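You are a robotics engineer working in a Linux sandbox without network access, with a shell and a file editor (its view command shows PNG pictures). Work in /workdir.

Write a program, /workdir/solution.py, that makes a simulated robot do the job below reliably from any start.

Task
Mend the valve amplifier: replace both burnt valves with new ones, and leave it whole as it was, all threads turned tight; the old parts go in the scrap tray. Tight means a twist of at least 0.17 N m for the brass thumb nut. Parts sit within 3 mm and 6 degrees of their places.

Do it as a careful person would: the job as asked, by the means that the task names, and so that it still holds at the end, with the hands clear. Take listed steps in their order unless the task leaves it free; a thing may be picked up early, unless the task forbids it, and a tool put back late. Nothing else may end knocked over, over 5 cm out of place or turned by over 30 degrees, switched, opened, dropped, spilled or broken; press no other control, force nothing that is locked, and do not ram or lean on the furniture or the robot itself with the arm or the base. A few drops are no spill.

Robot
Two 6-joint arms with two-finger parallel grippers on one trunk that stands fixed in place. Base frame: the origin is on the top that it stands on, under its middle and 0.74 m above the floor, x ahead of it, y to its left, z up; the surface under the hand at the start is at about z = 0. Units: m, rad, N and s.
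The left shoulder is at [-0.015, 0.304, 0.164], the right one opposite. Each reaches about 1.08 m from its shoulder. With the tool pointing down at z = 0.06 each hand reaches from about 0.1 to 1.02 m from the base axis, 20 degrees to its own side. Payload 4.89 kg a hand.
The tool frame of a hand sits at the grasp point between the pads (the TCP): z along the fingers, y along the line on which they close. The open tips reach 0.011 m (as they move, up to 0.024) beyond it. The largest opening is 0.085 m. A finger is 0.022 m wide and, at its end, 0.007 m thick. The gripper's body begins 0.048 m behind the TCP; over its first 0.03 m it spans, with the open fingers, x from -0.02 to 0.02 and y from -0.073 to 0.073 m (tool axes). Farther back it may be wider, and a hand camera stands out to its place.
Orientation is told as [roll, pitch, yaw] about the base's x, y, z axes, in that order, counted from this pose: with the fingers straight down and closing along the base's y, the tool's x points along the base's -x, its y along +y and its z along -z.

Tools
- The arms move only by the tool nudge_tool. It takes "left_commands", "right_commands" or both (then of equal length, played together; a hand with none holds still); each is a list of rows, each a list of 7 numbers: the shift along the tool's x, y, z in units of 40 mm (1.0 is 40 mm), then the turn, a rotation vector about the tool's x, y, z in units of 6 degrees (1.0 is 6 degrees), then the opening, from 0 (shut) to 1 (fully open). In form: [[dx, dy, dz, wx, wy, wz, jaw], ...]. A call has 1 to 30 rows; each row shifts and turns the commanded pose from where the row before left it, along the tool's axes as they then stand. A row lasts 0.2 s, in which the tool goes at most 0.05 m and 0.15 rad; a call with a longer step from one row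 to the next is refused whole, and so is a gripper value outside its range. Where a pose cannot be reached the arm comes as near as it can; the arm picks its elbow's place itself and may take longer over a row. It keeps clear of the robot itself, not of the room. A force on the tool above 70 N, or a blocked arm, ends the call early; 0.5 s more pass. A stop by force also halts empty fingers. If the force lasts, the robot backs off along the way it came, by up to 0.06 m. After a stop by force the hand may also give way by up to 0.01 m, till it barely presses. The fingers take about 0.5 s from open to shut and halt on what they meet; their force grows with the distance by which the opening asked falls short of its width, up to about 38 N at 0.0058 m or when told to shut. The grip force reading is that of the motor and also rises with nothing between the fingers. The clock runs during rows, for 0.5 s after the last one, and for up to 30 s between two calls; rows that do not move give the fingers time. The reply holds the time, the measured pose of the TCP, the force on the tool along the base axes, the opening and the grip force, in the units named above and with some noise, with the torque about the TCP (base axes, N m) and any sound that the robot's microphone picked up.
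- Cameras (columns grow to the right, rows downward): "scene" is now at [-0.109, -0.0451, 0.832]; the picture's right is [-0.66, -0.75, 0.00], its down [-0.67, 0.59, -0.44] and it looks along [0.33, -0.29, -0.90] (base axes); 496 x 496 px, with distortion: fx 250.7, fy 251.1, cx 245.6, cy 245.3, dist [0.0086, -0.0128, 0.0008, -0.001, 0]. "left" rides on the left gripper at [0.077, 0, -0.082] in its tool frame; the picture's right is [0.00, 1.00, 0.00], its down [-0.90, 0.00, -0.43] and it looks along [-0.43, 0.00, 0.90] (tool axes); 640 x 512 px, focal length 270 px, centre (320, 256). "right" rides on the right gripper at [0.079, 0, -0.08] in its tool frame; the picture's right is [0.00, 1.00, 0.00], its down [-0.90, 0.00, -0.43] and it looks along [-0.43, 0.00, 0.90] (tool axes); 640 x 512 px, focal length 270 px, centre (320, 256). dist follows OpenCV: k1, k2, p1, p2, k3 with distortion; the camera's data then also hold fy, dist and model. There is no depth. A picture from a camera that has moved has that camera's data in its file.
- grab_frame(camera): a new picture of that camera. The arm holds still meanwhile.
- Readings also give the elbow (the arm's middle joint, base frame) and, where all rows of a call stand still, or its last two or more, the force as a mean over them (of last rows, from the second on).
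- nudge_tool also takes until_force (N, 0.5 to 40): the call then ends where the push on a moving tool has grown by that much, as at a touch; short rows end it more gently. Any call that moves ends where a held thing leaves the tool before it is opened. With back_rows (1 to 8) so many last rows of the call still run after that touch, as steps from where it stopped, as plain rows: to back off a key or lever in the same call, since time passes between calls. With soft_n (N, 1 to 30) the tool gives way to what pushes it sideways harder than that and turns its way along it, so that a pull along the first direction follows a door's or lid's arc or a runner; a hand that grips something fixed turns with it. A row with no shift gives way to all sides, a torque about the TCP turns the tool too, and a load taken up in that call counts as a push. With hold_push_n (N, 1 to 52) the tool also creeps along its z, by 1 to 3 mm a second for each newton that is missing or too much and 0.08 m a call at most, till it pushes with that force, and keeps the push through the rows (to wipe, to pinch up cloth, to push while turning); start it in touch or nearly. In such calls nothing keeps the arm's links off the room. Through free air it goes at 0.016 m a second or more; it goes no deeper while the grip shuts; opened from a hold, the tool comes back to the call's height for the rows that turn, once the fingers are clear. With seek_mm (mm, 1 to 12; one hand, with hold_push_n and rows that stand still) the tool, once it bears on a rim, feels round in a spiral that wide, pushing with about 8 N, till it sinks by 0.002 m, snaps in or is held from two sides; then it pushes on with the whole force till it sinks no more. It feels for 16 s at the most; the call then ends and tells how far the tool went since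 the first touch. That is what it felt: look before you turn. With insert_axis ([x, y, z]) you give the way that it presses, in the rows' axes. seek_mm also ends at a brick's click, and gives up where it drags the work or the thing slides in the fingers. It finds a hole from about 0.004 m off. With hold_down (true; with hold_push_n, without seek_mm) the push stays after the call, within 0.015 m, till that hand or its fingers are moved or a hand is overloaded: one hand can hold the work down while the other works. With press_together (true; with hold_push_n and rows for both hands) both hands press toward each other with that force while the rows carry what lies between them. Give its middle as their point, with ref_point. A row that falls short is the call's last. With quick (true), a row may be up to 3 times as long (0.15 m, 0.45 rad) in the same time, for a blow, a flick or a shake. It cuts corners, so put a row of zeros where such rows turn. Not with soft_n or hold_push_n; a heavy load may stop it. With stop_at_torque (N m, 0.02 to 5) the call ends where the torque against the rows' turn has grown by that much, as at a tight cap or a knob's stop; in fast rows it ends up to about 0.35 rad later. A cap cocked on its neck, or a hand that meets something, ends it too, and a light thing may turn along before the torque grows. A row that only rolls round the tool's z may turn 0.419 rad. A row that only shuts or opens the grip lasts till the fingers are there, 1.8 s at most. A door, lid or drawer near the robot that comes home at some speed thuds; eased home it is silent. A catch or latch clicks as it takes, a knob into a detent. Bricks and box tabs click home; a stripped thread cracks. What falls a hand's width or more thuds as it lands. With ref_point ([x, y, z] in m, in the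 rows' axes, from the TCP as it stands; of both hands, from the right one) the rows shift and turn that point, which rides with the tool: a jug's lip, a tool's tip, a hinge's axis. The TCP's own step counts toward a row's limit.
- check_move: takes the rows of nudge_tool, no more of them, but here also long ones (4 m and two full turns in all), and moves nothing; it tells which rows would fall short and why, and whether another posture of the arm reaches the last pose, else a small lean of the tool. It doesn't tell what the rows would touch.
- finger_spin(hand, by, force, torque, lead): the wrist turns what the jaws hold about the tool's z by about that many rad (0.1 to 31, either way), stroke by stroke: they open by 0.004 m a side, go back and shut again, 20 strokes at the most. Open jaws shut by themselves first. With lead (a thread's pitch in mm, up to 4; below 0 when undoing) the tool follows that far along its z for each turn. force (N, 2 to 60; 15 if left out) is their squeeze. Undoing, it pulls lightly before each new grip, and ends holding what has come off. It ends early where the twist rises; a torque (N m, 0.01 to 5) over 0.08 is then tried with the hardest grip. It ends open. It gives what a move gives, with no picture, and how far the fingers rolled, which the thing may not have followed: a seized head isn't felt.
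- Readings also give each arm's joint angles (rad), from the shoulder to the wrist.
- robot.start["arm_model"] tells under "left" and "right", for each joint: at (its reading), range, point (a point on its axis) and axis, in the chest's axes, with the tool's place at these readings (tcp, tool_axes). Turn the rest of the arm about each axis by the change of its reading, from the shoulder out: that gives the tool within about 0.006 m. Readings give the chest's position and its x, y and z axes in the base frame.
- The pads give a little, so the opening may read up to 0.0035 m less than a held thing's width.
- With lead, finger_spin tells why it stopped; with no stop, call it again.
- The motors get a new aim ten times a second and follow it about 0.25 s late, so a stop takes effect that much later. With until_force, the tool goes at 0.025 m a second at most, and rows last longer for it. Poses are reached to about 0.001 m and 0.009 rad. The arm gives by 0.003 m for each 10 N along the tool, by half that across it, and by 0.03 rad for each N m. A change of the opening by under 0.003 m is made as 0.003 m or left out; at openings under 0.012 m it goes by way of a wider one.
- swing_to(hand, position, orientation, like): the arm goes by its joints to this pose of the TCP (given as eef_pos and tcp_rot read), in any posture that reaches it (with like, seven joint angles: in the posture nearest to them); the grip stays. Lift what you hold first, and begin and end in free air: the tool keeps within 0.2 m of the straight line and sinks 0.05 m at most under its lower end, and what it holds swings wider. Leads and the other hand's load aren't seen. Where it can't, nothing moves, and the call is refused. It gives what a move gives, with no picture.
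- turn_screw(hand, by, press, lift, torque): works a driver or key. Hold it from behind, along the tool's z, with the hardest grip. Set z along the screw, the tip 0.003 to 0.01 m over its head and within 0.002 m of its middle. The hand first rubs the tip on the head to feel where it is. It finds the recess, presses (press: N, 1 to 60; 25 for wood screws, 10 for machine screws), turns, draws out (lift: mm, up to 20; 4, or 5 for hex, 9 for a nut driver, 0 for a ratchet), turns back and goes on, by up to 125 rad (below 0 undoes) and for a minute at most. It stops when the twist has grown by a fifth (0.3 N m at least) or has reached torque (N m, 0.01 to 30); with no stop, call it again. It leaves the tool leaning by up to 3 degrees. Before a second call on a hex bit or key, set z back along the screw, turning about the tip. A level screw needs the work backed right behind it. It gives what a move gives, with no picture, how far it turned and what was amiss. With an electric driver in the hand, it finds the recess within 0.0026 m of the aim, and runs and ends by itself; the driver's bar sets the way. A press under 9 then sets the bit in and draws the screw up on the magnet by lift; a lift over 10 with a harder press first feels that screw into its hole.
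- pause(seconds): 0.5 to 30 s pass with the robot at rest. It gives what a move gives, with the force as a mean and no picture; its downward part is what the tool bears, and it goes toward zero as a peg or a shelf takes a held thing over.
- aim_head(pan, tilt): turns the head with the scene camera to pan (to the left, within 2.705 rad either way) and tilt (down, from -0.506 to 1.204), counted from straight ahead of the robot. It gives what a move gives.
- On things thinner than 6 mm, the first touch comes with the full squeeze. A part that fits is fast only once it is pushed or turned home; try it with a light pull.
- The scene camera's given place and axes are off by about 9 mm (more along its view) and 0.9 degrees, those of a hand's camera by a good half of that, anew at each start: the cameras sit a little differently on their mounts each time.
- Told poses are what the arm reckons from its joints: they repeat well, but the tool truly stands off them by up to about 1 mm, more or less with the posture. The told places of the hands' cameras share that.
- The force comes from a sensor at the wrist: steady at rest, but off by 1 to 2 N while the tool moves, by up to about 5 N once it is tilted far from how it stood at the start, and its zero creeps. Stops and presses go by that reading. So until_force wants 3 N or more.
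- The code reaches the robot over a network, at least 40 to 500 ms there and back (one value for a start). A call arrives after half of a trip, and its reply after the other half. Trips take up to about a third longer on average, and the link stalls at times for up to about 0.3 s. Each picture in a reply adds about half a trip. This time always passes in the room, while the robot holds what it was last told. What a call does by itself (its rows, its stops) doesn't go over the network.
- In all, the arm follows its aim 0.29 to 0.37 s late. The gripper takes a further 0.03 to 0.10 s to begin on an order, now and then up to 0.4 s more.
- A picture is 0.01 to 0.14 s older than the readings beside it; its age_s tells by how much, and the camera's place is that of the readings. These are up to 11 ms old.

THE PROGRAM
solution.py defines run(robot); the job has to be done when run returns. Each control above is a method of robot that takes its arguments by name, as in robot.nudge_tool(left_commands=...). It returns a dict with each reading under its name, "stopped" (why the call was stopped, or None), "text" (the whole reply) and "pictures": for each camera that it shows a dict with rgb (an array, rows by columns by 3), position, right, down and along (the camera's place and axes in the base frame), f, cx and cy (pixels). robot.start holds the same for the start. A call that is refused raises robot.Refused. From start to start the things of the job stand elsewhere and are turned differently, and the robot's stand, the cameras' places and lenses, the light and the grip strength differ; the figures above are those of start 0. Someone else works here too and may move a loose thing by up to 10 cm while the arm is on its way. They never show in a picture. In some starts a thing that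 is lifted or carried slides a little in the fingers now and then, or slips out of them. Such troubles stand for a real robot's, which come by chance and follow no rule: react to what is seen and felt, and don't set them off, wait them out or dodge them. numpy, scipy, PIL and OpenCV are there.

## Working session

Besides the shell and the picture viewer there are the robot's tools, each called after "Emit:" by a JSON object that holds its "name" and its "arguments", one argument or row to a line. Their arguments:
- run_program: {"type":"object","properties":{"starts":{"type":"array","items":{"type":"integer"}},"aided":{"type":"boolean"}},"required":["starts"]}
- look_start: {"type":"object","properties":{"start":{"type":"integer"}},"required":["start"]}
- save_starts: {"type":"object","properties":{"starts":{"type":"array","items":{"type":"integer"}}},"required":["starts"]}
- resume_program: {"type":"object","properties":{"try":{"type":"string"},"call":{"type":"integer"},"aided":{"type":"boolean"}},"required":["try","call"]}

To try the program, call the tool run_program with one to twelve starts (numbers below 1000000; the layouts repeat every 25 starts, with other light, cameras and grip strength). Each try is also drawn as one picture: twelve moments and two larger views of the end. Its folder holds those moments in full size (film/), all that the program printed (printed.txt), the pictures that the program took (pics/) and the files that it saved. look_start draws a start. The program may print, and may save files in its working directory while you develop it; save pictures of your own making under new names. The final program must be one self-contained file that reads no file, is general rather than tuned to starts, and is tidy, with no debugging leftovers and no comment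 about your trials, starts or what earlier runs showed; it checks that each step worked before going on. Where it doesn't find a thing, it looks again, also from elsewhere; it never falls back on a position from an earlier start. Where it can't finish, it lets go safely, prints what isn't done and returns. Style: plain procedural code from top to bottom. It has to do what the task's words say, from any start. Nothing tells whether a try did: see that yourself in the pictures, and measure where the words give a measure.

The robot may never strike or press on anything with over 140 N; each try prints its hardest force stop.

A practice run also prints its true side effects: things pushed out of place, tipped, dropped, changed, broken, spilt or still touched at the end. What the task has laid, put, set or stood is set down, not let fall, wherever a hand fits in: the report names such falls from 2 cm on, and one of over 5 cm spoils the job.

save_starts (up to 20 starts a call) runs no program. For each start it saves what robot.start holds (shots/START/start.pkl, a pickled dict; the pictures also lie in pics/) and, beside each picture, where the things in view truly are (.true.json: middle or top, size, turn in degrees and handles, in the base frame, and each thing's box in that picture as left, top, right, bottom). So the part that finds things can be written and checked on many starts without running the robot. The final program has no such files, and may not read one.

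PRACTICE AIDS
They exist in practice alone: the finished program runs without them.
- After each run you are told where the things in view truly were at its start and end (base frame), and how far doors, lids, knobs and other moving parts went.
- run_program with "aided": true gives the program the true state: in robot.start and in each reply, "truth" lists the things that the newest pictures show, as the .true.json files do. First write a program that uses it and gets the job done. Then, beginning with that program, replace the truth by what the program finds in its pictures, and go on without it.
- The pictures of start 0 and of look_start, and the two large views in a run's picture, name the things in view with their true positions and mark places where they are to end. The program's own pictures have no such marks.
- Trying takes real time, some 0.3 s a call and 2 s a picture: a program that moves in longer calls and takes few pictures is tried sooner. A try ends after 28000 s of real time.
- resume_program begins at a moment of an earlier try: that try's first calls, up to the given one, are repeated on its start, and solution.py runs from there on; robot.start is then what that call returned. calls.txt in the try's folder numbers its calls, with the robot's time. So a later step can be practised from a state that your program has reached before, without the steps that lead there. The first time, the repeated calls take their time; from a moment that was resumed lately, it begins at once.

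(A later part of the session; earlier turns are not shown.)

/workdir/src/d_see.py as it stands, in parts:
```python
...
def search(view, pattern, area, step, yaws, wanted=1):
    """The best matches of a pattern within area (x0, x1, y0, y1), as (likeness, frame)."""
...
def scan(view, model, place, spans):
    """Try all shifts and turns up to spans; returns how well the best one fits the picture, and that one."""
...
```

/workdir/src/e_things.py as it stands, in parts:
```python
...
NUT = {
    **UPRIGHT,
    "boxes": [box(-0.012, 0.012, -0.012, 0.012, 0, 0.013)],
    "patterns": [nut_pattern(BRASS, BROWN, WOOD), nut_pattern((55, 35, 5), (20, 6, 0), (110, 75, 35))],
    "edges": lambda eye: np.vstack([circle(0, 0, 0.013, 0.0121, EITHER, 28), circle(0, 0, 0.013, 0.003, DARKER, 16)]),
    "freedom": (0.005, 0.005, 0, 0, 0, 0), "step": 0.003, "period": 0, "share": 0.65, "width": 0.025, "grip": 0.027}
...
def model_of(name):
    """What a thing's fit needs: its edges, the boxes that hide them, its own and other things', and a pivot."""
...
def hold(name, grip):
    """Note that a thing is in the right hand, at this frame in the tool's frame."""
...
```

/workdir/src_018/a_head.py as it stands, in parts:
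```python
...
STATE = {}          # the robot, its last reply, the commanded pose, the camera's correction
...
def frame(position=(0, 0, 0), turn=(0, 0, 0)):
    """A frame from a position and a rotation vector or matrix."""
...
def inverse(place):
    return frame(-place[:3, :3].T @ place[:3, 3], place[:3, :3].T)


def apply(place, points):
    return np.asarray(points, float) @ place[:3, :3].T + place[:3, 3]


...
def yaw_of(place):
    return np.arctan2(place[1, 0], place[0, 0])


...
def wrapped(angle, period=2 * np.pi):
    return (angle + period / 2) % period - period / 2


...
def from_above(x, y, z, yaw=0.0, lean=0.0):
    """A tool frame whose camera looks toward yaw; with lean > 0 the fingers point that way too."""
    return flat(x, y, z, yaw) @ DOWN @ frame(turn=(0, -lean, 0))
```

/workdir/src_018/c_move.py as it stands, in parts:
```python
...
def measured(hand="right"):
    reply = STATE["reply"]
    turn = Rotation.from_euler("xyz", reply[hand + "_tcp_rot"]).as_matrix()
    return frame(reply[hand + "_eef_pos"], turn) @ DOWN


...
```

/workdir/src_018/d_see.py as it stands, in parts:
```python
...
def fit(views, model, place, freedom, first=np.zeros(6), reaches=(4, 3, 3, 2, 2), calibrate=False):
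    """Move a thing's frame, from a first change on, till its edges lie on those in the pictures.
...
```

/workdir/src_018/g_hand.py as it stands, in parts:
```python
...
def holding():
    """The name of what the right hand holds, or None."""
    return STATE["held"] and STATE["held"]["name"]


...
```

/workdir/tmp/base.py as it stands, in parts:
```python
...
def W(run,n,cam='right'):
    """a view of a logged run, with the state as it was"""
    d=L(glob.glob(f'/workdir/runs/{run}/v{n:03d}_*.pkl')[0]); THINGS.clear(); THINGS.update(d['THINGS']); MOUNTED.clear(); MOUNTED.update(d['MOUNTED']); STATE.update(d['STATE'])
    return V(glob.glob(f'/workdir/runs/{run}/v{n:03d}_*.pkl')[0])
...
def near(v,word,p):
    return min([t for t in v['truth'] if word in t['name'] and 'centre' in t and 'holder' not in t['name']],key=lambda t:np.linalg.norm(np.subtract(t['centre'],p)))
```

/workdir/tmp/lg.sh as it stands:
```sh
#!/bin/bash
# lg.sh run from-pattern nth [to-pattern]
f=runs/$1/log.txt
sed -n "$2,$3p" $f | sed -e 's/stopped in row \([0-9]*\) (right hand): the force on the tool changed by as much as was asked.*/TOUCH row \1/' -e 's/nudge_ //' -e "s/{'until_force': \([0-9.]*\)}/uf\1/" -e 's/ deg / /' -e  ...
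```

```bash
cd /workdir && grep -n "==" runs/018_start8/log.txt | cut -c1-120; tmp/lg.sh 018_start8 $(grep -n "== tighten_nut" runs/018_start8/log.txt | head -1 | cut -d: -f1) 2000 230 | head -60
```

```text
2:== get_ready () cpu 0
142:== RECOVER <run_path>.Trouble: the amplifier did not slide to where it should
200:== undo_nut ('nut 0',) cpu 27
219:== undo_nut ('nut 1',) cpu 28
239:== set_aside ('cage', 0.13) cpu 29
257:== set_aside ('bar', 0.05) cpu 31
275:== burnt_valves () cpu 32
280:== scrap ('valve 0',) cpu 32
300:== scrap ('valve 2',) cpu 33
321:== stand_back () cpu 34
324:== plug_in ('spare 0', 'valve 0') cpu 34
382:== plug_in ('spare 1', 'valve 2') cpu 36
443:== stand_back () cpu 38
446:== refit ('bar', 0.06, 0.029) cpu 38
476:== refit ('cage', 0.13, 0.012) cpu 39
513:== tighten_nut ('nut 0',) cpu 41
543:== tighten_nut ('nut 1',) cpu 42
== tighten_nut ('nut 0',) cpu 41
384 tighten_nut/take/close_in/travel 21 t=1166.7 r p=[0.2683, -0.2828, 0.0921] rpy=[-0.002, 0.002, -0.003] F=[0.9, -0.2, 0.8] gap=0.0415 
386 tighten_nut/take/close_in/look PICTURE v071
 matches nut 0 [(0.98, [0.27, -0.279])]
 fit tighten_nut/take/close_in/locate/measure share 1.00 n 44 [-1.5 1.2 0. ] [0. 0. 0.] at [ 0.2699 -0.2812 0. ] 120.0
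387 tighten_nut/take/close_in/slide 1 t=1169.2 r p=[0.2692, -0.2809, 0.0866] rpy=[-0.002, 0.002, -0.003] F=[0.8, -0.8, -0.1] gap=0.0415 
388 tighten_nut/take/close_in/slide 12 uf6 t=1172.4 r p=[0.27, -0.2812, 0.0275] rpy=[-0.002, 0.002, -0.002] F=[0.2, 0.0, 0.5] gap=0.0415 
389 tighten_nut/take/set_jaws 1 t=1173.6 r p=[0.27, -0.2812, 0.0276] rpy=[-0.002, 0.002, -0.002] F=[0.4, -0.3, 0.3] gap=0.0248 
390 tighten_nut/take/rise/slide 7 t=1175.8 r p=[0.2697, -0.2812, 0.0472] rpy=[-0.002, 0.002, -0.002] F=[0.4, 0.3, -0.1] gap=0.0248 
391 tighten_nut/take/rise/slide 3 t=1177.2 r p=[0.2694, -0.2812, 0.0777] rpy=[-0.002, 0.002, -0.002] F=[-0.2, 0.2, -0.8] gap=0.0248 
392 tighten_nut/line_up/carry/travel 14 t=1181.0 r p=[0.1441, -0.0655, 0.2256] rpy=[0.002, 0.003, 1.065] F=[0.9, -0.3, -0.6] gap=0.0248 
394 tighten_nut/line_up/look PICTURE v072
 fit tighten_nut/line_up/locate/measure share 0.93 n 135 [0.1 0.5 0. ] [ 0. 0. -0.] at [ 0.1854 -0.132 0. ] -58.9
 fit tighten_nut/line_up/measure_held share 0.82 n 33 [-0.3 -0.3 -1.5] [ 0.8 -0.4 0. ] at [ 0.1443 -0.0653 0.197 ] -179.1
395 tighten_nut/line_up/slide 1 uf6 t=1183.6 r p=[0.1441, -0.0653, 0.2293] rpy=[-0.005, -0.019, 1.072] F=[0.7, -0.1, -0.3] gap=0.0248 
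 fit tighten_nut/line_up/measure_held share 0.82 n 33 [ 0.4 0.6 -3.9] [ 1. -0.7 0. ] at [ 0.1445 -0.0652 0.1969] -178.6
396 tighten_nut/line_up/slide 4 uf6 t=1185.3 r p=[0.1446, -0.066, 0.2111] rpy=[-0.003, -0.038, 1.07] F=[0.5, -0.3, -0.3] gap=0.0248 
398 tighten_nut/line_up/look PICTURE v073
 fit tighten_nut/line_up/measure share 0.84 n 128 [-0.2 -0.3 0. ] [ 0. 0. -0.] at [ 0.185 -0.132 0. ] -58.9
 fit tighten_nut/line_up/measure_held share 0.97 n 33 [-0.2 -0.7 3.6] [-0.8 0.3 0. ] at [ 0.1454 -0.0647 0.1824] -178.7
399 tighten_nut/seat_on/slide 2 t=1188.1 r p=[0.1446, -0.0663, 0.2047] rpy=[-0.003, -0.028, 1.061] F=[0.4, 0.8, 0.3] gap=0.0248 
400 tighten_nut/seat_on/lower/slide 1 uf6 t=1189.1 r p=[0.1445, -0.0663, 0.2037] rpy=[-0.003, -0.029, 1.061] F=[0.1, 0.0, 0.1] gap=0.0248 
401 tighten_nut/seat_on/lower/slide 20 uf4 t=1192.4 r p=[0.1443, -0.0658, 0.1928] rpy=[-0.003, -0.021, 1.07] F=[1.1, 0.3, 1.0] gap=0.0248 TOUCH row 13
402 tighten_nut/spin finger 0 {'hand': 'right', 'by': 31.0, 'lead': 1.0, 'torque': 0.25} t=1255.6 r p=[0.1444, -0.0654, 0.1884] rpy=[0.019, 0.014, -1.721] F=[0.1, -0.1, 0.4] gap=0.0381 {'fingers rolled': 18.5, 'strokes': 7}
403 tighten_nut/spin finger 0 {'hand': 'right', 'by': 31.0, 'lead': 1.0, 'torque': 0.25} t=1316.8 r p=[0.1447, -0.0645, 0.1847] rpy=[0.014, 0.012, -1.718] F=[0.0, 0.5, -0.5] gap=0.0375 {'fingers rolled': 15.708, 'strokes': 6}
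404 tighten_nut/spin finger 0 {'hand': 'right', 'by': 31.0, 'lead': 1.0, 'torque': 0.25} t=1359.2 r p=[0.1438, -0.0657, 0.1831] rpy=[-0.009, -0.002, 1.433] F=[1.1, -0.1, 0.0] gap=0.0375 the twist at the wrist rose to the torque as
405 tighten_nut/rise/slide 6 t=1361.3 r p=[0.1439, -0.0656, 0.2475] rpy=[-0.009, -0.002, 1.433] F=[0.2, -0.1, 0.3] gap=0.0409 
== tighten_nut ('nut 1',) cpu 42
406 tighten_nut/take/close_in/travel 9 t=1364.0 r p=[0.3501, -0.0523, 0.092] rpy=[-0.002, -0.002, 1.836] F=[0.1, 0.2, -0.2] gap=0.0409 
408 tighten_nut/take/close_in/look PICTURE v074
 matches nut 1 [(0.93, [0.35, -0.052]), (0.63, [0.35, -0.052])]
 fit tighten_nut/take/close_in/locate/measure share 1.00 n 44 [-0.5 -0.1 0. ] [0. 0. 0.] at [ 0.3499 -0.052 0. ] -75.0
 fit tighten_nut/take/close_in/locate/measure share 1.00 n 44 [-0.4 0.2 0. ] [0. 0. 0.] at [ 0.3499 -0.052 0. ] -75.0
409 tighten_nut/take/close_in/slide 1 t=1366.6 r p=[0.3501, -0.052, 0.0869] rpy=[0.003, 0.005, 1.834] F=[0.8, -0.1, 0.1] gap=0.0409 
410 tighten_nut/take/close_in/slide 12 uf6 t=1369.8 r p=[0.3498, -0.0518, 0.027] rpy=[0.0, 0.0, 1.834] F=[0.8, 0.9, 0.4] gap=0.0409 
411 tighten_nut/take/set_jaws 1 t=1371.0 r p=[0.3499, -0.0518, 0.0272] rpy=[-0.002, 0.0, 1.834] F=[0.6, 0.5, 1.1] gap=0.0248 
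412 tighten_nut/take/rise/slide 7 t=1373.2 r p=[0.3495, -0.0517, 0.047] rpy=[-0.002, 0.0, 1.834] F=[1.0, 0.2, 0.0] gap=0.0248 
413 tighten_nut/take/rise/slide 3 t=1374.6 r p=[0.3494, -0.0517, 0.0773] rpy=[-0.002, 0.0, 1.834] F=[0.9, -0.4, -0.4] gap=0.0248 
414 tighten_nut/line_up/carry/travel 14 t=1378.3 r p=[0.2253, -0.1983, 0.2262] rpy=[0.0, 0.005, 0.538] F=[0.3, -0.1, -0.2] gap=0.0248 
416 tighten_nut/line_up/look PICTURE v075
 fit tighten_nut/line_up/locate/measure share 0.86 n 136 [-0.4 -0.9 0. ] [0. 0. 0.4] at [ 0.1841 -0.1322 0. ] -58.6
 fit tighten_nut/line_up/measure_held share 0.80 n 35 [ 0.3 0.3 -0.1] [ 0.3 -0.4 0. ] at [ 0.2252 -0.1987 0.1991] -149.1
417 tighten_nut/line_up/slide 1 uf6 t=1381.0 r p=[0.2252, -0.1983, 0.2279] rpy=[0.005, -0.004, 0.548] F=[1.2, -0.2, -0.2] gap=0.0248 
 fit tighten_nut/line_up/measure_held share 0.80 n 35 [ 0.5 0.2 -1.2] [ 0.3 -0.8 0. ] at [ 0.2249 -0.1989 0.1996] -148.6
418 tighten_nut/line_up/slide 5 uf6 t=1382.9 r p=[0.2253, -0.1983, 0.208] rpy=[0.01, -0.028, 0.548] F=[0.7, 0.3, 0.1] gap=0.0248 
420 tighten_nut/line_up/look PICTURE v076
 fit tighten_nut/line_up/measure share 0.91 n 130 [0. 0.1 0. ] [0. 0. 0.] at [ 0.1841 -0.1322 0. ] -58.5
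 fit tighten_nut/line_up/measure_held share 1.00 n 33 [-0.2 0. 1.2] [-0. 0. 0.] at [ 0.2254 -0.1982 0.1808] -148.6
421 tighten_nut/seat_on/slide 2 t=1385.8 r p=[0.2245, -0.199, 0.2031] rpy=[0.007, -0.019, 0.548] F=[1.1, 0.4, -0.6] gap=0.0248 
422 tighten_nut/seat_on/lower/slide 1 uf6 t=1386.8 r p=[0.2247, -0.1991, 0.202] rpy=[0.007, -0.019, 0.548] F=[0.5, 0.2, 0.0] gap=0.0248 
423 tighten_nut/seat_on/lower/slide 20 uf4 t=1388.8 r p=[0.2249, -0.1984, 0.1977] rpy=[0.007, -0.019, 0.548] F=[0.7, -0.5, 1.2] gap=0.0248 TOUCH row 7
424 tighten_nut/spin finger 0 {'hand': 'right', 'by': 31.0, 'lead': 1.0, 'torque': 0.25} t=1452.7 r p=[0.2242, -0.1992, 0.1949] rpy=[0.014, 0.019, -2.25] F=[0.7, 0.0, 0.2] gap=0.0375 {'fingers rolled': 18.5, 'strokes': 7}
425 tighten_nut/spin finger 0 {'hand': 'right', 'by': 31.0, 'lead': 1.0, 'torque': 0.25} t=1513.9 r p=[0.2248, -0.1984, 0.1932] rpy=[0.022, 0.024, -2.255] F=[0.7, -0.2, 0.5] gap=0.0372 {'fingers rolled': 15.708, 'strokes': 6}
426 tighten_nut/spin finger 0 {'hand': 'right', 'by': 31.0, 'lead': 1.0, 'torque': 0.25} t=1558.2 r p=[0.2242, -0.1996, 0.1922] rpy=[0.009, -0.035, 0.176] F=[-0.1, 0.1, -0.3] gap=0.0372 the twist at the wrist rose to the torque as
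427 tighten_nut/rise/slide 6 t=1560.3 r p=[0.2241, -0.1993, 0.2574] rpy=[0.009, -0.035, 0.175] F=[-0.4, 0.6, -0.7] gap=0.0403 
428 rise/slide 2 t=1561.5 r p=[0.2237, -0.1996, 0.307] rpy=[0.008, -0.036, 0.175] F=[0.1, 1.0, -0.1] gap=0.0403 
END cpu 43
```

```bash
cd /workdir && for s in 8 3 15 0; do echo "#### $s"; grep -n "drag_amp" runs/018_start$s/log.txt | grep -v "/look" | sed -e 's/stopped in row \([0-9]*\) (right hand): the force on the tool changed by as much as was asked.*/TOUCH row \1/' -e 's/get_ready\/make_room\/drag_amplifier//' -e 's/nudge_ //' | cut -c1-200 | head -24; done
```

```text
#### 8
88:52 /travel 30  t=120.9 r p=[0.2737, -0.1331, 0.1711] rpy=[0.007, 0.005, 2.967] F=[0.3, -0.7, -0.4] gap=0.08  
89:53 /travel 5  t=122.7 r p=[0.2418, -0.1328, 0.1632] rpy=[-0.002, 0.002, -2.711] F=[0.6, -0.5, 0.4] gap=0.08  
92:     fit /locate/measure share 0.92 n 116 moved mm [-0.4 -0.   0. ] deg [ 0.   0.  -0.2] at [ 0.188 -0.229  0.   ] -65.5
93:56 /slide 1  t=125.3 r p=[0.2418, -0.1328, 0.158] rpy=[-0.002, 0.002, -2.712] F=[0.1, -1.0, -0.8] gap=0.08  
94:57 /slide 13 {'until_force': 6} t=128.7 r p=[0.2421, -0.1326, 0.0986] rpy=[0.0, 0.002, -2.712] F=[-1.1, 0.3, 2.6] gap=0.08  
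95:58 /set_jaws 1  t=130.5 r p=[0.242, -0.1325, 0.0981] rpy=[-0.001, 0.005, -2.709] F=[1.8, 3.3, -0.1] gap=0.0741  
96:59 /slide 28  t=136.9 r p=[0.2348, -0.0301, 0.0927] rpy=[0.01, -0.014, -2.693] F=[4.4, -23.1, -3.9] gap=0.0769  
97:60 /set_jaws 1  t=138.9 r p=[0.2345, -0.0294, 0.0922] rpy=[0.003, -0.014, -2.688] F=[-0.1, 1.9, -0.6] gap=0.0853  
98:61 /slide 6  t=140.9 r p=[0.2347, -0.0227, 0.1627] rpy=[-0.002, -0.007, -2.716] F=[0.8, -0.8, -0.3] gap=0.0853  
101:     fit /locate/measure share 0.33 n 115 moved mm [10.8 -1.7  0. ] deg [ 0.  -0.   4.3] at [ 0.1852 -0.1392 -0.0033] -60.0
103:     fit /locate/measure share 0.91 n 115 moved mm [-7.   3.4  0. ] deg [ 0.   0.  -6.3] at [ 0.1855 -0.1375  0.    ] -57.7
104:     fit /locate/measure share 0.19 n 120 moved mm [-0.4  8.4  0. ] deg [ 0.   0.  -4.8] at [ 0.1631 -0.1404  0.    ] -89.5
105:64 /travel 2  t=144.0 r p=[0.2267, -0.034, 0.1636] rpy=[0.003, -0.002, -2.579] F=[0.3, -0.7, -0.4] gap=0.0803  
108:     fit /locate/measure share 0.92 n 101 moved mm [-0.2 -0.   0. ] deg [ 0.   0.  -0.1] at [ 0.1854 -0.1373  0.    ] -57.7
109:67 /slide 1  t=146.6 r p=[0.2254, -0.0346, 0.1584] rpy=[0.0, 0.005, -2.58] F=[0.3, -0.5, 0.6] gap=0.0803  
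110:68 /slide 13 {'until_force': 6} t=150.0 r p=[0.2257, -0.0345, 0.0986] rpy=[0.0, 0.005, -2.58] F=[0.8, 0.2, 0.3] gap=0.0803  
111:69 /set_jaws 1  t=151.9 r p=[0.2262, -0.0344, 0.0984] rpy=[0.002, 0.002, -2.574] F=[-0.1, -0.2, 0.5] gap=0.0741  
112:70 /slide 4  t=153.5 r p=[0.2316, -0.0284, 0.0964] rpy=[0.014, -0.014, -2.688] F=[-1.4, -28.9, -0.1] gap=0.0763  
113:71 /set_jaws 1  t=155.1 r p=[0.2317, -0.0281, 0.0964] rpy=[0.012, -0.01, -2.684] F=[0.6, 0.9, -0.5] gap=0.0853  
114:72 /slide 6  t=157.1 r p=[0.2334, -0.0211, 0.1626] rpy=[0.002, 0.002, -2.71] F=[0.3, -0.9, 0.0] gap=0.0853  
117:     fit /locate/measure share 0.74 n 115 moved mm [8.3 1.7 0. ] deg [0. 0. 5.] at [ 0.1846 -0.1343  0.0007] -59.0
118:75 /travel 1  t=159.7 r p=[0.2296, -0.029, 0.1613] rpy=[0.012, -0.016, -2.606] F=[0.7, -0.4, 1.5] gap=0.0803  
121:     fit /locate/measure share 0.76 n 106 moved mm [-0.1 -0.1  0. ] deg [ 0. -0. -0.] at [ 0.1844 -0.1343  0.0007] -59.1
122:78 /slide 1  t=162.3 r p=[0.2279, -0.0293, 0.1568] rpy=[0.012, -0.016, -2.607] F=[-0.3, 0.0, 0.7] gap=0.0803  
#### 3
#### 15
71:38 /travel 21  t=124.9 r p=[0.2918, -0.1617, 0.161] rpy=[0.0, 0.199, 0.534] F=[0.2, -1.0, 0.2] gap=0.0802  
74:     fit /locate/measure share 0.87 n 77 moved mm [ 0.1 -0.2  0. ] deg [ 0.   0.  -0.1] at [ 0.2377 -0.2704  0.    ] -59.5
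75:41 /slide 1  t=128.0 r p=[0.2914, -0.164, 0.1566] rpy=[-0.002, 0.201, 0.534] F=[0.0, 0.1, 0.5] gap=0.0802  
76:42 /slide 12 {'until_force': 6} t=131.4 r p=[0.2812, -0.1692, 0.0987] rpy=[-0.004, 0.199, 0.534] F=[0.1, 1.4, 3.9] gap=0.0802  
77:43 /set_jaws 1  t=133.4 r p=[0.2808, -0.169, 0.0982] rpy=[0.005, 0.201, 0.534] F=[-1.1, 5.3, 2.1] gap=0.0741  
78:44 /slide 11  t=136.6 r p=[0.3066, -0.1518, 0.0936] rpy=[-0.001, 0.225, 0.494] F=[-17.3, -17.4, 0.3] gap=0.0749  
79:45 /set_jaws 1  t=137.9 r p=[0.3129, -0.146, 0.0977] rpy=[0.0, 0.206, 0.531] F=[0.5, -1.0, 0.4] gap=0.0851  
80:46 /slide 6  t=140.1 r p=[0.3239, -0.1397, 0.1617] rpy=[0.0, 0.204, 0.53] F=[-0.5, -0.4, -0.5] gap=0.0851  
83:     fit /locate/measure share 0.51 n 93 moved mm [-2.1 -9.9  0. ] deg [ 0.   0.  -1.1] at [ 0.2473 -0.2553 -0.0018] -62.8
84:49 /travel 28  t=148.6 r p=[0.3605, -0.2703, 0.1588] rpy=[0.0, -0.024, -2.659] F=[-0.2, -0.2, 0.8] gap=0.0806  
87:     fit /locate/measure share 0.46 n 120 moved mm [-0.8 -5.3  0. ] deg [ 0. -0. -1.] at [ 0.2422 -0.257  -0.0017] -63.7
89:     fit /locate/measure share 0.82 n 120 moved mm [2.7 1.8 0. ] deg [0.  0.  4.7] at [ 0.248  -0.2532  0.    ] -63.7
90:     fit /locate/measure share 0.19 n 113 moved mm [-8.1  5.3  0. ] deg [ 0.   0.  -1.6] at [ 0.2242 -0.2645  0.    ] -100.2
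91:52 /slide 1  t=152.1 r p=[0.3574, -0.2721, 0.1577] rpy=[0.003, 0.0, -2.686] F=[0.4, 0.0, -0.2] gap=0.0806  
92:53 /slide 12 {'until_force': 6} t=155.5 r p=[0.3572, -0.272, 0.0977] rpy=[0.003, 0.0, -2.684] F=[-0.2, -0.8, 1.7] gap=0.0806  
93:54 /set_jaws 1  t=157.5 r p=[0.357, -0.272, 0.0975] rpy=[0.003, 0.002, -2.684] F=[-0.4, -3.5, 0.5] gap=0.0741  
94:55 /slide 7  t=159.8 r p=[0.3747, -0.259, 0.0953] rpy=[-0.007, -0.016, -2.59] F=[-16.7, -11.2, 0.2] gap=0.0741  
95:56 /set_jaws 1  t=161.7 r p=[0.3752, -0.2591, 0.0951] rpy=[-0.005, -0.014, -2.594] F=[1.2, -2.6, -0.3] gap=0.0851  
96:57 /slide 6  t=163.8 r p=[0.3795, -0.2571, 0.1629] rpy=[-0.002, -0.001, -2.602] F=[-0.3, 0.1, -0.6] gap=0.0851  
99:     fit /locate/measure share 0.47 n 120 moved mm [ 1.1 -7.8 -0. ] deg [-0.   0.   0.7] at [ 0.2571 -0.2556 -0.0007] -57.7
101:     fit /locate/measure share 0.74 n 120 moved mm [-3.5  0.1  0. ] deg [ 0.   0.  -4.7] at [ 0.2603 -0.2533  0.    ] -58.3
#### 0
70:39 /travel 19  t=124.1 r p=[0.3148, -0.2264, 0.1609] rpy=[-0.003, 0.204, 0.3] F=[-0.8, 0.7, 0.1] gap=0.08  
73:     fit /locate/measure share 0.96 n 89 moved mm [-0.2  0.1  0. ] deg [0.  0.  0.1] at [ 0.2369 -0.3184  0.    ] -72.5
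74:42 /slide 1  t=126.6 r p=[0.313, -0.2265, 0.157] rpy=[0.0, 0.197, 0.302] F=[-0.5, 1.0, 0.0] gap=0.08  
75:43 /slide 13 {'until_force': 6} t=130.0 r p=[0.3024, -0.2296, 0.0991] rpy=[-0.001, 0.199, 0.312] F=[0.3, 2.1, 2.5] gap=0.08  
76:44 /set_jaws 1  t=131.8 r p=[0.3022, -0.2295, 0.0983] rpy=[0.0, 0.201, 0.304] F=[-0.7, -0.6, 3.9] gap=0.074  
77:45 /slide 19  t=136.4 r p=[0.3385, -0.1717, 0.0939] rpy=[-0.005, 0.218, 0.307] F=[-11.9, -21.5, -2.4] gap=0.074  
78:46 /set_jaws 1  t=138.0 r p=[0.3383, -0.1712, 0.0933] rpy=[-0.002, 0.216, 0.307] F=[-1.3, 2.4, -1.4] gap=0.0852  
79:47 /slide 6  t=140.0 r p=[0.3554, -0.1614, 0.1615] rpy=[0.006, 0.201, 0.302] F=[0.0, 0.5, -0.9] gap=0.0852  
82:     fit /locate/measure share 0.75 n 67 moved mm [ 0.2 -8.6  0. ] deg [ 0.   0.  -0.1] at [ 0.2637 -0.2645 -0.002 ] -72.4
83:50 /travel 1  t=142.5 r p=[0.3441, -0.1695, 0.1581] rpy=[-0.004, 0.216, 0.3] F=[-0.2, 0.3, -0.1] gap=0.0804  
86:     fit /locate/measure share 0.51 n 78 moved mm [ 1.5 -0.2 -0. ] deg [-0.  -0.   0.9] at [ 0.264 -0.266 -0.002] -71.5
87:53 /slide 1  t=144.9 r p=[0.3416, -0.1706, 0.1531] rpy=[-0.005, 0.216, 0.326] F=[-0.1, 0.2, 0.0] gap=0.0804  
88:54 /slide 13 {'until_force': 6} t=148.4 r p=[0.3299, -0.1746, 0.0988] rpy=[-0.005, 0.216, 0.326] F=[-0.8, 1.5, -0.3] gap=0.08 TOUCH row 13
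89:55 /set_jaws 1  t=149.6 r p=[0.3306, -0.1748, 0.0989] rpy=[-0.003, 0.216, 0.325] F=[-1.9, 2.0, 0.0] gap=0.0852  
90:56 /slide 6  t=151.5 r p=[0.3434, -0.1705, 0.1625] rpy=[-0.003, 0.216, 0.326] F=[-0.7, 0.1, -0.7] gap=0.0852  
93:     fit /locate/measure share 0.60 n 81 moved mm [-0.2  0.2  0. ] deg [-0. -0. -0.] at [ 0.2641 -0.2657 -0.002 ] -71.6
94:59 /travel 1  t=154.7 r p=[0.3428, -0.1702, 0.1579] rpy=[-0.004, 0.216, 0.317] F=[-0.4, 0.3, 0.0] gap=0.08  
97:     fit /locate/measure share 0.46 n 81 moved mm [-0.6  0.2  0. ] deg [ 0.   0.  -0.2] at [ 0.2641 -0.2651 -0.002 ] -71.8
99:     fit /locate/measure share 0.94 n 78 moved mm [ 1.1 -1.6  0. ] deg [0.  0.  0.4] at [ 0.2645 -0.2645  0.    ] -72.0
100:62 /slide 1  t=157.3 r p=[0.3408, -0.1711, 0.1569] rpy=[-0.007, 0.204, 0.316] F=[0.1, 0.4, 0.2] gap=0.08  
101:63 /slide 13 {'until_force': 6} t=160.7 r p=[0.3301, -0.1748, 0.099] rpy=[-0.005, 0.199, 0.317] F=[0.0, 2.3, 2.5] gap=0.08  
102:64 /set_jaws 1  t=162.5 r p=[0.3294, -0.1749, 0.0983] rpy=[-0.004, 0.201, 0.311] F=[0.7, -2.1, 2.7] gap=0.074  
103:65 /slide 4  t=164.1 r p=[0.3354, -0.1721, 0.0961] rpy=[-0.011, 0.222, 0.293] F=[-21.6, -20.5, 5.6] gap=0.074  
104:66 /set_jaws 1  t=166.8 r p=[0.3354, -0.1718, 0.0957] rpy=[-0.007, 0.22, 0.293] F=[-1.3, 2.2, 0.1] gap=0.0852  
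```

```bash
cd /workdir && grep -h -o "'heard': [^}]*" runs/018_start*/log.txt | sort | uniq -c | sort -rn | head; grep -h "plug_in.*until_force': 25" runs/018_start*/log.txt | sed -e 's/stopped in row \([0-9]*\) (right hand): the force on the tool changed by as much as was asked; the commanded pose now lies on the row.s line, as far along as the tool got/TOUCH row \1/' | cut -c1-250; grep -h "spin finger" runs/018_start*/log.txt | sed 's/.*gap=[0-9.]* //' | sed "s/{.*//" | sort | uniq -c; grep -h "left the tool" runs/018_start*/log.txt | cut -c1-330
```

```text
     14 'heard': 'pop'
     10 'heard': 'snap'
247 plug_in/slide nudge_ 24 {'until_force': 25} t=868.1 r p=[0.1919, -0.6067, 0.1296] rpy=[-0.007, -0.018, -1.492] F=[-6.4, 0.8, 0.5] gap=0.0284 TOUCH row 21 {'heard': 'snap'}
309 plug_in/slide nudge_ 23 {'until_force': 25} t=1007.1 r p=[0.1983, -0.6933, 0.1406] rpy=[-0.014, 0.0, -1.483] F=[-1.4, -0.2, 0.9] gap=0.0281 TOUCH row 11 
193 plug_in/slide nudge_ 23 {'until_force': 25} t=827.5 r p=[0.327, -0.487, 0.1387] rpy=[0.0, -0.021, -1.606] F=[1.3, -0.6, 0.3] gap=0.028 TOUCH row 9 
241 plug_in/slide nudge_ 23 {'until_force': 25} t=943.0 r p=[0.3237, -0.5767, 0.1297] rpy=[0.011, -0.016, -1.588] F=[1.1, -1.0, 1.3] gap=0.0284 TOUCH row 22 {'heard': 'snap'}
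223 plug_in/slide nudge_ 19 {'until_force': 25} t=938.7 r p=[0.2359, -0.215, 0.1439] rpy=[-0.023, 0.052, -1.025] F=[-0.5, -0.6, 1.9] gap=0.0285 TOUCH row 11 
328 plug_in/slide nudge_ 22 {'until_force': 25} t=1208.4 r p=[0.2824, -0.2887, 0.13] rpy=[-0.026, -0.013, -1.01] F=[-0.3, -1.2, 2.5] gap=0.0285 TOUCH row 21 {'heard': 'snap'}
185 plug_in/slide nudge_ 21 {'until_force': 25} t=735.2 r p=[0.188, -0.1018, 0.1285] rpy=[0.007, -0.019, 1.637] F=[0.7, 4.1, 1.1] gap=0.0284 TOUCH row 21 {'heard': 'snap'}
187 plug_in/slide nudge_ 19 {'until_force': 25} t=802.7 r p=[0.194, -0.1478, 0.1288] rpy=[0.005, -0.023, 1.45] F=[-0.3, 3.2, 0.4] gap=0.0284 TOUCH row 19 {'heard': 'snap'}
248 plug_in/slide nudge_ 23 {'until_force': 25} t=939.0 r p=[0.1829, -0.238, 0.1302] rpy=[-0.002, -0.002, 1.461] F=[-0.2, 1.4, 0.8] gap=0.0284 TOUCH row 21 {'heard': 'snap'}
283 plug_in/slide nudge_ 21 {'until_force': 25} t=955.4 r p=[0.1631, -0.0948, 0.1278] rpy=[-0.007, -0.012, 2.112] F=[-0.7, -0.5, 1.5] gap=0.0285 TOUCH row 20 {'heard': 'snap'}
329 plug_in/slide nudge_ 23 {'until_force': 25} t=1052.6 r p=[0.2103, -0.1725, 0.1279] rpy=[0.009, -0.06, 2.108] F=[-0.1, -0.5, 1.5] gap=0.0285 TOUCH row 21 {'heard': 'snap'}
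189 plug_in/slide nudge_ 20 {'until_force': 25} t=817.5 r p=[0.2063, -0.1599, 0.1278] rpy=[-0.01, -0.002, 1.304] F=[-0.9, -1.3, 1.1] gap=0.0285 TOUCH row 20 {'heard': 'snap'}
235 plug_in/slide nudge_ 21 {'until_force': 25} t=906.8 r p=[0.1826, -0.2457, 0.1284] rpy=[-0.012, -0.016, 1.3] F=[1.5, 0.1, 1.1] gap=0.0285 TOUCH row 21 {'heard': 'snap'}
     48  
     16 it has come off its thread and is still held 
      1 the jaws are shut, and hold nothing 
      7 the twist at the wrist rose to the torque asked for 
307 set_aside/take/rise/slide nudge_ 3  t=1023.7 r p=[0.2746, -0.2519, 0.2193] rpy=[-0.017, 0.004, -1.283] F=[-0.3, 0.4, -0.3] gap=0.0 stopped in row 3 (right hand): the held thing left the tool; the commanded pose is now the measured one 
```

```bash
cd /workdir && cat > tmp/t33.py <<'EOF'
exec(open('/workdir/tmp/base.py').read())
import re
def mh(view,spans,free):
    name, grip = STATE["held"]["name"], STATE["held"]["grip"]
    model, place = {**model_of(name), "pivot": inverse(grip) @ frame((0, 0, 0.012))}, view['tool'] @ grip
    _, change = scan(view, model, place, spans)
    return fit([view], model, place, free, change)
want=sys.argv[1]
OPT={'nut':[((0.006,0,0.006,0,0,0),(0.003,0.0003,0.002,0,0,0)),((0.006,0,0.006,0,0,0),(0.003,0.0003,0.002,0,0.03,0))],
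     'bar':[((0.006,0,0.008,0,0.1,0),(0.002,0.0005,0.003,0.02,0.03,0.02)),((0.006,0,0.006,0,0.04,0),(0.003,0.0003,0.003,0.004,0.015,0.004))],
     'cage':[((0.006,0,0.008,0,0.1,0),(0.002,0.0005,0.003,0.02,0.03,0.02)),((0.006,0,0.006,0,0.04,0),(0.003,0.0003,0.003,0.004,0.015,0.004))]}[want]
mid={'nut':0.0065,'bar':0.006,'cage':0.062}[want]; word={'nut':'nut','bar':'bar','cage':'cage'}[want]
for run in sys.argv[2:]:
  cnt=0
  for l in open(f'runs/{run}/log.txt'):
    m=re.search(r'(refit|tighten_nut)/(line_up|seat_on)/look PICTURE v(\d+)',l)
    if not m: continue
    v=W(run,int(m[3]))
    if not holding() or not holding().startswith(want): continue
    cnt+=1
    if cnt>5: break
    if want=='nut': hold(holding(),inverse(from_above(0,0,NUT['grip'])))
    est=measured()@STATE['held']['grip']; c=apply(est,(0,0,mid)); R=measured()[:3,:3]
    try: t=near(v,word,c)
    except ValueError: print([t['name'] for t in v['truth']]); continue
    s=f"{run[4:]:8s}{m[3]} z{measured()[2,3]:.3f} tilt {t['tilt']} prior {((c-t['centre'])@R*1e3).round(1)}"
    for spans,free in OPT:
        p,sh=mh(v,spans,free); c=apply(p,(0,0,mid))
        s+=f" | {((c-t['centre'])@R*1e3).round(1)} tl {np.degrees(p[:3,2]@R)[:2].round(1)} yaw {np.degrees(wrapped(yaw_of(inverse(measured())@p),np.pi)):.1f} {sh:.2f}"
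    print(s)
EOF
python3 tmp/t33.py nut 018_start{1,6,9,14,8}; python3 tmp/t33.py bar 018_start{1,6,9,14,8}; python3 tmp/t33.py cage 018_start{1,6,9,14,8}
```

```text
start1  074 z0.225 tilt 0 prior [ 0.1 -0.3 -0.7] | [ 0.3  0.2 -0.5] tl [-0.  0.] yaw 0.0 0.97 | [ 0.2  0.2 -0.4] tl [ 0.1 -0. ] yaw 0.0 0.97
start1  075 z0.209 tilt 1 prior [ 0.3  0.3 -0.5] | [-0.1  0.8  0.2] tl [-0. -0.] yaw 0.0 1.00 | [-0.1  0.8  0.1] tl [-0.1 -0. ] yaw 0.0 1.00
start1  077 z0.226 tilt 0 prior [-1.1 -0.4 -0. ] | [-1.3  0.   0.5] tl [-0.  0.] yaw 0.0 0.91 | [-1.2  0.   0.3] tl [-0.4  0. ] yaw 0.0 0.91
start1  078 z0.207 tilt 0 prior [-0.1  0.3 -0.2] | [ 0.6  0.7 -0.7] tl [-0.  0.] yaw 0.0 0.91 | [ 0.5  0.7 -0.9] tl [1.1 0. ] yaw 0.0 0.91
start6  051 z0.226 tilt 0 prior [-0.5 -0.2  0.6] | [-1.8 -0.1  1.4] tl [-0. -0.] yaw 0.0 0.88 | [-1.5 -0.1  1.1] tl [-0.4 -0. ] yaw 0.0 0.88
start6  052 z0.209 tilt 1 prior [-0.1 -0.5  0.8] | [-1.6 -0.2  1.8] tl [-0. -0.] yaw 0.0 0.97 | [-1.2 -0.2  1.3] tl [-0.9 -0. ] yaw 0.0 0.97
start6  054 z0.225 tilt 1 prior [-0.4  0.3  0.2] | [-0.9  0.6  1.4] tl [-0. -0.] yaw 0.0 0.97 | [-0.4  0.6  0.9] tl [-0.9 -0. ] yaw 0.0 0.97
start6  055 z0.209 tilt 2 prior [-1.1  0.1 -0.2] | [-1.3  0.3  1.3] tl [-0.  0.] yaw 0.0 1.00 | [-1.   0.3  0.9] tl [-0.7  0. ] yaw 0.0 1.00
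start14 051 z0.227 tilt 1 prior [-1. -0. -0.] | [-0.6 -0.2 -0.2] tl [-0. -0.] yaw 0.0 0.97 | [-0.7 -0.2 -0.1] tl [ 0.1 -0. ] yaw 0.0 0.97
start14 052 z0.205 tilt 2 prior [-1.  -0.3 -0.3] | [-0.7 -0.2 -0.6] tl [-0.  0.] yaw 0.0 0.97 | [-0.8 -0.2 -0.5] tl [ 0.2 -0. ] yaw 0.0 0.97
start14 053 z0.202 tilt 2 prior [-1.  -0.1 -0.3] | [-1.  -0.2  0.2] tl [-0.  0.] yaw 0.0 1.00 | [-0.5 -0.1 -0.3] tl [-0.1  0. ] yaw 0.0 0.97
start14 054 z0.202 tilt 1 prior [-0.5  0.1 -0.4] | [ 0.2  0.1 -0.8] tl [-0. -0.] yaw 0.0 0.97 | [ 0.   0.1 -0.6] tl [ 0.3 -0. ] yaw 0.0 0.97
start14 055 z0.202 tilt 1 prior [-0.7 -0.3 -0.3] | [ 0.  -0.4 -0.7] tl [-0. -0.] yaw 0.0 0.97 | [-0.2 -0.4 -0.5] tl [ 0.4 -0. ] yaw 0.0 0.97
start8  072 z0.226 tilt 0 prior [ 0.5 -0.3 -1. ] | [-0.7 -0.3  1.1] tl [-0. -0.] yaw 0.0 0.89 | [-0.2 -0.3  0.6] tl [-1.1 -0. ] yaw 0.0 0.89
start8  073 z0.211 tilt 2 prior [ 0.3 -0.2 -0.7] | [ 0.1 -0.2  0.5] tl [-0.  0.] yaw 0.0 0.94 | [ 0.5 -0.2  0.1] tl [-0.7  0. ] yaw 0.0 1.00
start8  075 z0.226 tilt 0 prior [-0.2 -0.4  0.3] | [-0.4 -0.5  0.9] tl [-0. -0.] yaw 0.0 0.78 | [-0.1 -0.5  0.6] tl [-0.4 -0. ] yaw 0.0 0.78
start8  076 z0.208 tilt 2 prior [-0.6  0.  -0.4] | [-1.1 -0.3  0.7] tl [-0. -0.] yaw 0.0 1.00 | [-0.7 -0.3  0.3] tl [-0.6 -0. ] yaw 0.0 1.00
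start1  057 z0.228 tilt 0 prior [-0.4 -0.2 -0.1] | [-0.3  0.6  0.4] tl [ 0.2 -0.2] yaw -0.1 0.97 | [-0.3  0.6  0.4] tl [ 0.2 -0. ] yaw -0.1 0.97
start1  058 z0.201 tilt 1 prior [ 3.   0.6 -9. ] | [-0.3  0.6 -0.3] tl [-0.7 -0.4] yaw -0.1 0.98 | [-0.4  0.5 -0.4] tl [-0.8 -0.3] yaw -0.0 0.97
start1  059 z0.205 tilt 1 prior [0.3 1.  0.2] | [0.2 1.4 0.4] tl [-0.5 -0.6] yaw -0.1 0.99 | [0.2 1.3 0.4] tl [-0.5 -0.4] yaw -0.1 0.99
start1  060 z0.207 tilt 0 prior [0.1 1.1 1.9] | [-0.1  1.   0.5] tl [-0.5 -0.4] yaw -0.2 0.97 | [-0.1  1.   0.4] tl [-0.5 -0.5] yaw -0.2 0.97
start1  061 z0.207 tilt 1 prior [-0.8  0.2  0.8] | [-0.5  0.6  0.2] tl [-0.3 -0.6] yaw -0.2 0.98 | [-0.5  0.6  0.1] tl [-0.5 -0.5] yaw -0.2 0.99
start6  045 z0.228 tilt 0 prior [ 0.3  0.2 -1.2] | [ 0.1  0.2 -0.4] tl [0.2 0.1] yaw 0.0 0.96 | [ 0.1  0.2 -0.5] tl [0.2 0. ] yaw 0.0 0.96
start6  046 z0.208 tilt 0 prior [1.  0.9 2.3] | [ 0.3  0.5 -0.6] tl [-0.   0.4] yaw -0.0 0.95 | [ 0.3  0.5 -0.5] tl [-0.   0.1] yaw -0.0 0.96
start9  041 z0.227 tilt 0 prior [ 0.4  0.4 -0.4] | [0.1 0.6 1.2] tl [ 0.8 -0.1] yaw 0.1 0.96 | [0.1 0.5 1.1] tl [ 0.8 -0. ] yaw 0.1 0.96
start9  042 z0.211 tilt 2 prior [-0.9  1.3  4.9] | [-0.3  0.3  0.8] tl [1.1 0.1] yaw 0.1 0.98 | [-0.3  0.4  0.9] tl [ 1.2 -0.5] yaw 0.0 0.98
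start14 042 z0.227 tilt 0 prior [-0.2  0.4 -0.4] | [-0.   0.2  0.6] tl [0.6 0.1] yaw 0.0 1.00 | [-0.   0.2  0.6] tl [0.5 0. ] yaw 0.0 1.00
start14 043 z0.205 tilt 3 prior [ 0.3 -1.  -0.4] | [-0.2 -0.7  0.8] tl [0.6 0.1] yaw -0.0 0.99 | [-0.2 -0.7  0.6] tl [0.3 0.3] yaw 0.0 0.99
start14 044 z0.204 tilt 1 prior [-0.4  0.1  0.4] | [-0.6  0.1  0.1] tl [0.7 0. ] yaw 0.0 1.00 | [-0.6  0.1  0.1] tl [0.7 0.1] yaw 0.0 1.00
start14 045 z0.204 tilt 1 prior [-0.6 -0.  -0.2] | [-0.7  0.   0.3] tl [0.6 0.1] yaw 0.0 0.99 | [-0.7  0.   0.3] tl [0.6 0. ] yaw 0.0 0.99
start14 046 z0.205 tilt 1 prior [-0.3  0.   0.6] | [-0.1 -0.   0.9] tl [0.8 0.2] yaw -0.1 0.99 | [-0.1  0.   0.9] tl [0.7 0.1] yaw -0.0 0.99
start8  065 z0.228 tilt 0 prior [ 0.7 -0.3 -0. ] | [-0.3 -0.6  0.8] tl [0.8 0. ] yaw -0.1 1.00 | [-0.3 -0.6  0.8] tl [0.8 0. ] yaw -0.1 1.00
start8  066 z0.208 tilt 2 prior [-0.8 -0.6  3.4] | [-0.1 -0.5  1.1] tl [0.9 0. ] yaw -0.1 1.00 | [-0.1 -0.5  1.1] tl [0.9 0.1] yaw -0.1 1.00
start1  069 z0.316 tilt 0 prior [ 0.8 -0.3 -6.7] | [-0.3  1.1 -0.1] tl [ 0.2 -0.9] yaw -0.2 0.90 | [-0.3  0.5 -0.1] tl [ 0.2 -0.2] yaw -0.1 0.89
start1  070 z0.222 tilt 2 prior [-0.3  2.9  9.7] | [-0.5  1.7  0.8] tl [ 0.2 -0.9] yaw -0.2 0.97 | [-0.5  2.1  0.8] tl [ 0.2 -1.5] yaw -0.2 0.97
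start6  048 z0.316 tilt 0 prior [-0.7 -0.4 -0.6] | [-0.2  0.2 -0.2] tl [ 0.2 -0.4] yaw -0.1 0.93 | [-0.2  0.  -0.2] tl [ 0.2 -0.1] yaw -0.0 0.93
start6  049 z0.208 tilt 1 prior [0.4 0.8 2.6] | [-0.2 -0.2  0.1] tl [ 0.4 -0.2] yaw -0.2 1.00 | [-0.2  0.1  0.1] tl [ 0.4 -0.6] yaw -0.2 1.00
start9  044 z0.317 tilt 0 prior [ 0.4  0.1 -0.6] | [-0.   0.9  0.1] tl [-0.2 -0.5] yaw -0.1 0.93 | [-0.   0.6  0.1] tl [-0.2 -0.1] yaw -0.1 0.93
start9  045 z0.208 tilt 1 prior [1.8 0.6 1.2] | [ 2.7  0.4 -1. ] tl [ 0.5 -0.1] yaw -0.1 0.95 | [ 2.7  0.6 -1. ] tl [ 0.5 -0.3] yaw -0.1 0.95
start9  046 z0.203 tilt 1 prior [ 2.5  0.7 -0.4] | [ 1.4  0.5 -0.4] tl [ 0.6 -0.2] yaw -0.2 1.00 | [ 1.4  0.4 -0.4] tl [ 0.7 -0.1] yaw -0.3 1.00
start9  047 z0.203 tilt 1 prior [ 1.8  0.  -0.4] | [1.6 0.  0.1] tl [ 0.4 -0.2] yaw -0.2 0.94 | [1.6 0.1 0.1] tl [ 0.4 -0.2] yaw -0.2 0.94
start9  048 z0.205 tilt 0 prior [ 0.9  0.4 -0.3] | [ 0.8  0.3 -0.5] tl [ 0.5 -0.1] yaw -0.1 0.93 | [ 0.9  0.4 -0.5] tl [ 0.5 -0.2] yaw -0.1 0.93
start14 048 z0.315 tilt 0 prior [-0.8 -0.   0.1] | [-0.3 -1.  -0. ] tl [0.2 0.6] yaw -0.1 0.93 | [-0.3 -0.6 -0. ] tl [0.2 0.1] yaw -0.1 0.93
start14 049 z0.208 tilt 1 prior [ 0.1 -1.4  2.3] | [-0.4 -0.5  0.2] tl [0.1 0.3] yaw 0.0 1.00 | [-0.4 -0.8  0.2] tl [0.1 0.8] yaw 0.0 1.00
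start8  068 z0.316 tilt 0 prior [ 0.1 -0.7 -1.1] | [ 0.1  0.2 -0.1] tl [ 0.2 -0.4] yaw -0.2 0.86 | [ 0.1 -0.1 -0.1] tl [ 0.2 -0.1] yaw -0.1 0.89
start8  069 z0.209 tilt 0 prior [0.3 0.6 3.8] | [1.3 0.3 0.1] tl [ 0.4 -0.1] yaw -0.3 0.95 | [1.3 0.5 0.1] tl [ 0.4 -0.1] yaw -0.4 0.95
start8  070 z0.204 tilt 1 prior [ 1.9 -0.2  0.2] | [ 1.7 -0.2  0.6] tl [0.4 0.1] yaw -0.2 0.96 | [ 1.7 -0.1  0.6] tl [ 0.4 -0.1] yaw -0.2 0.96
```

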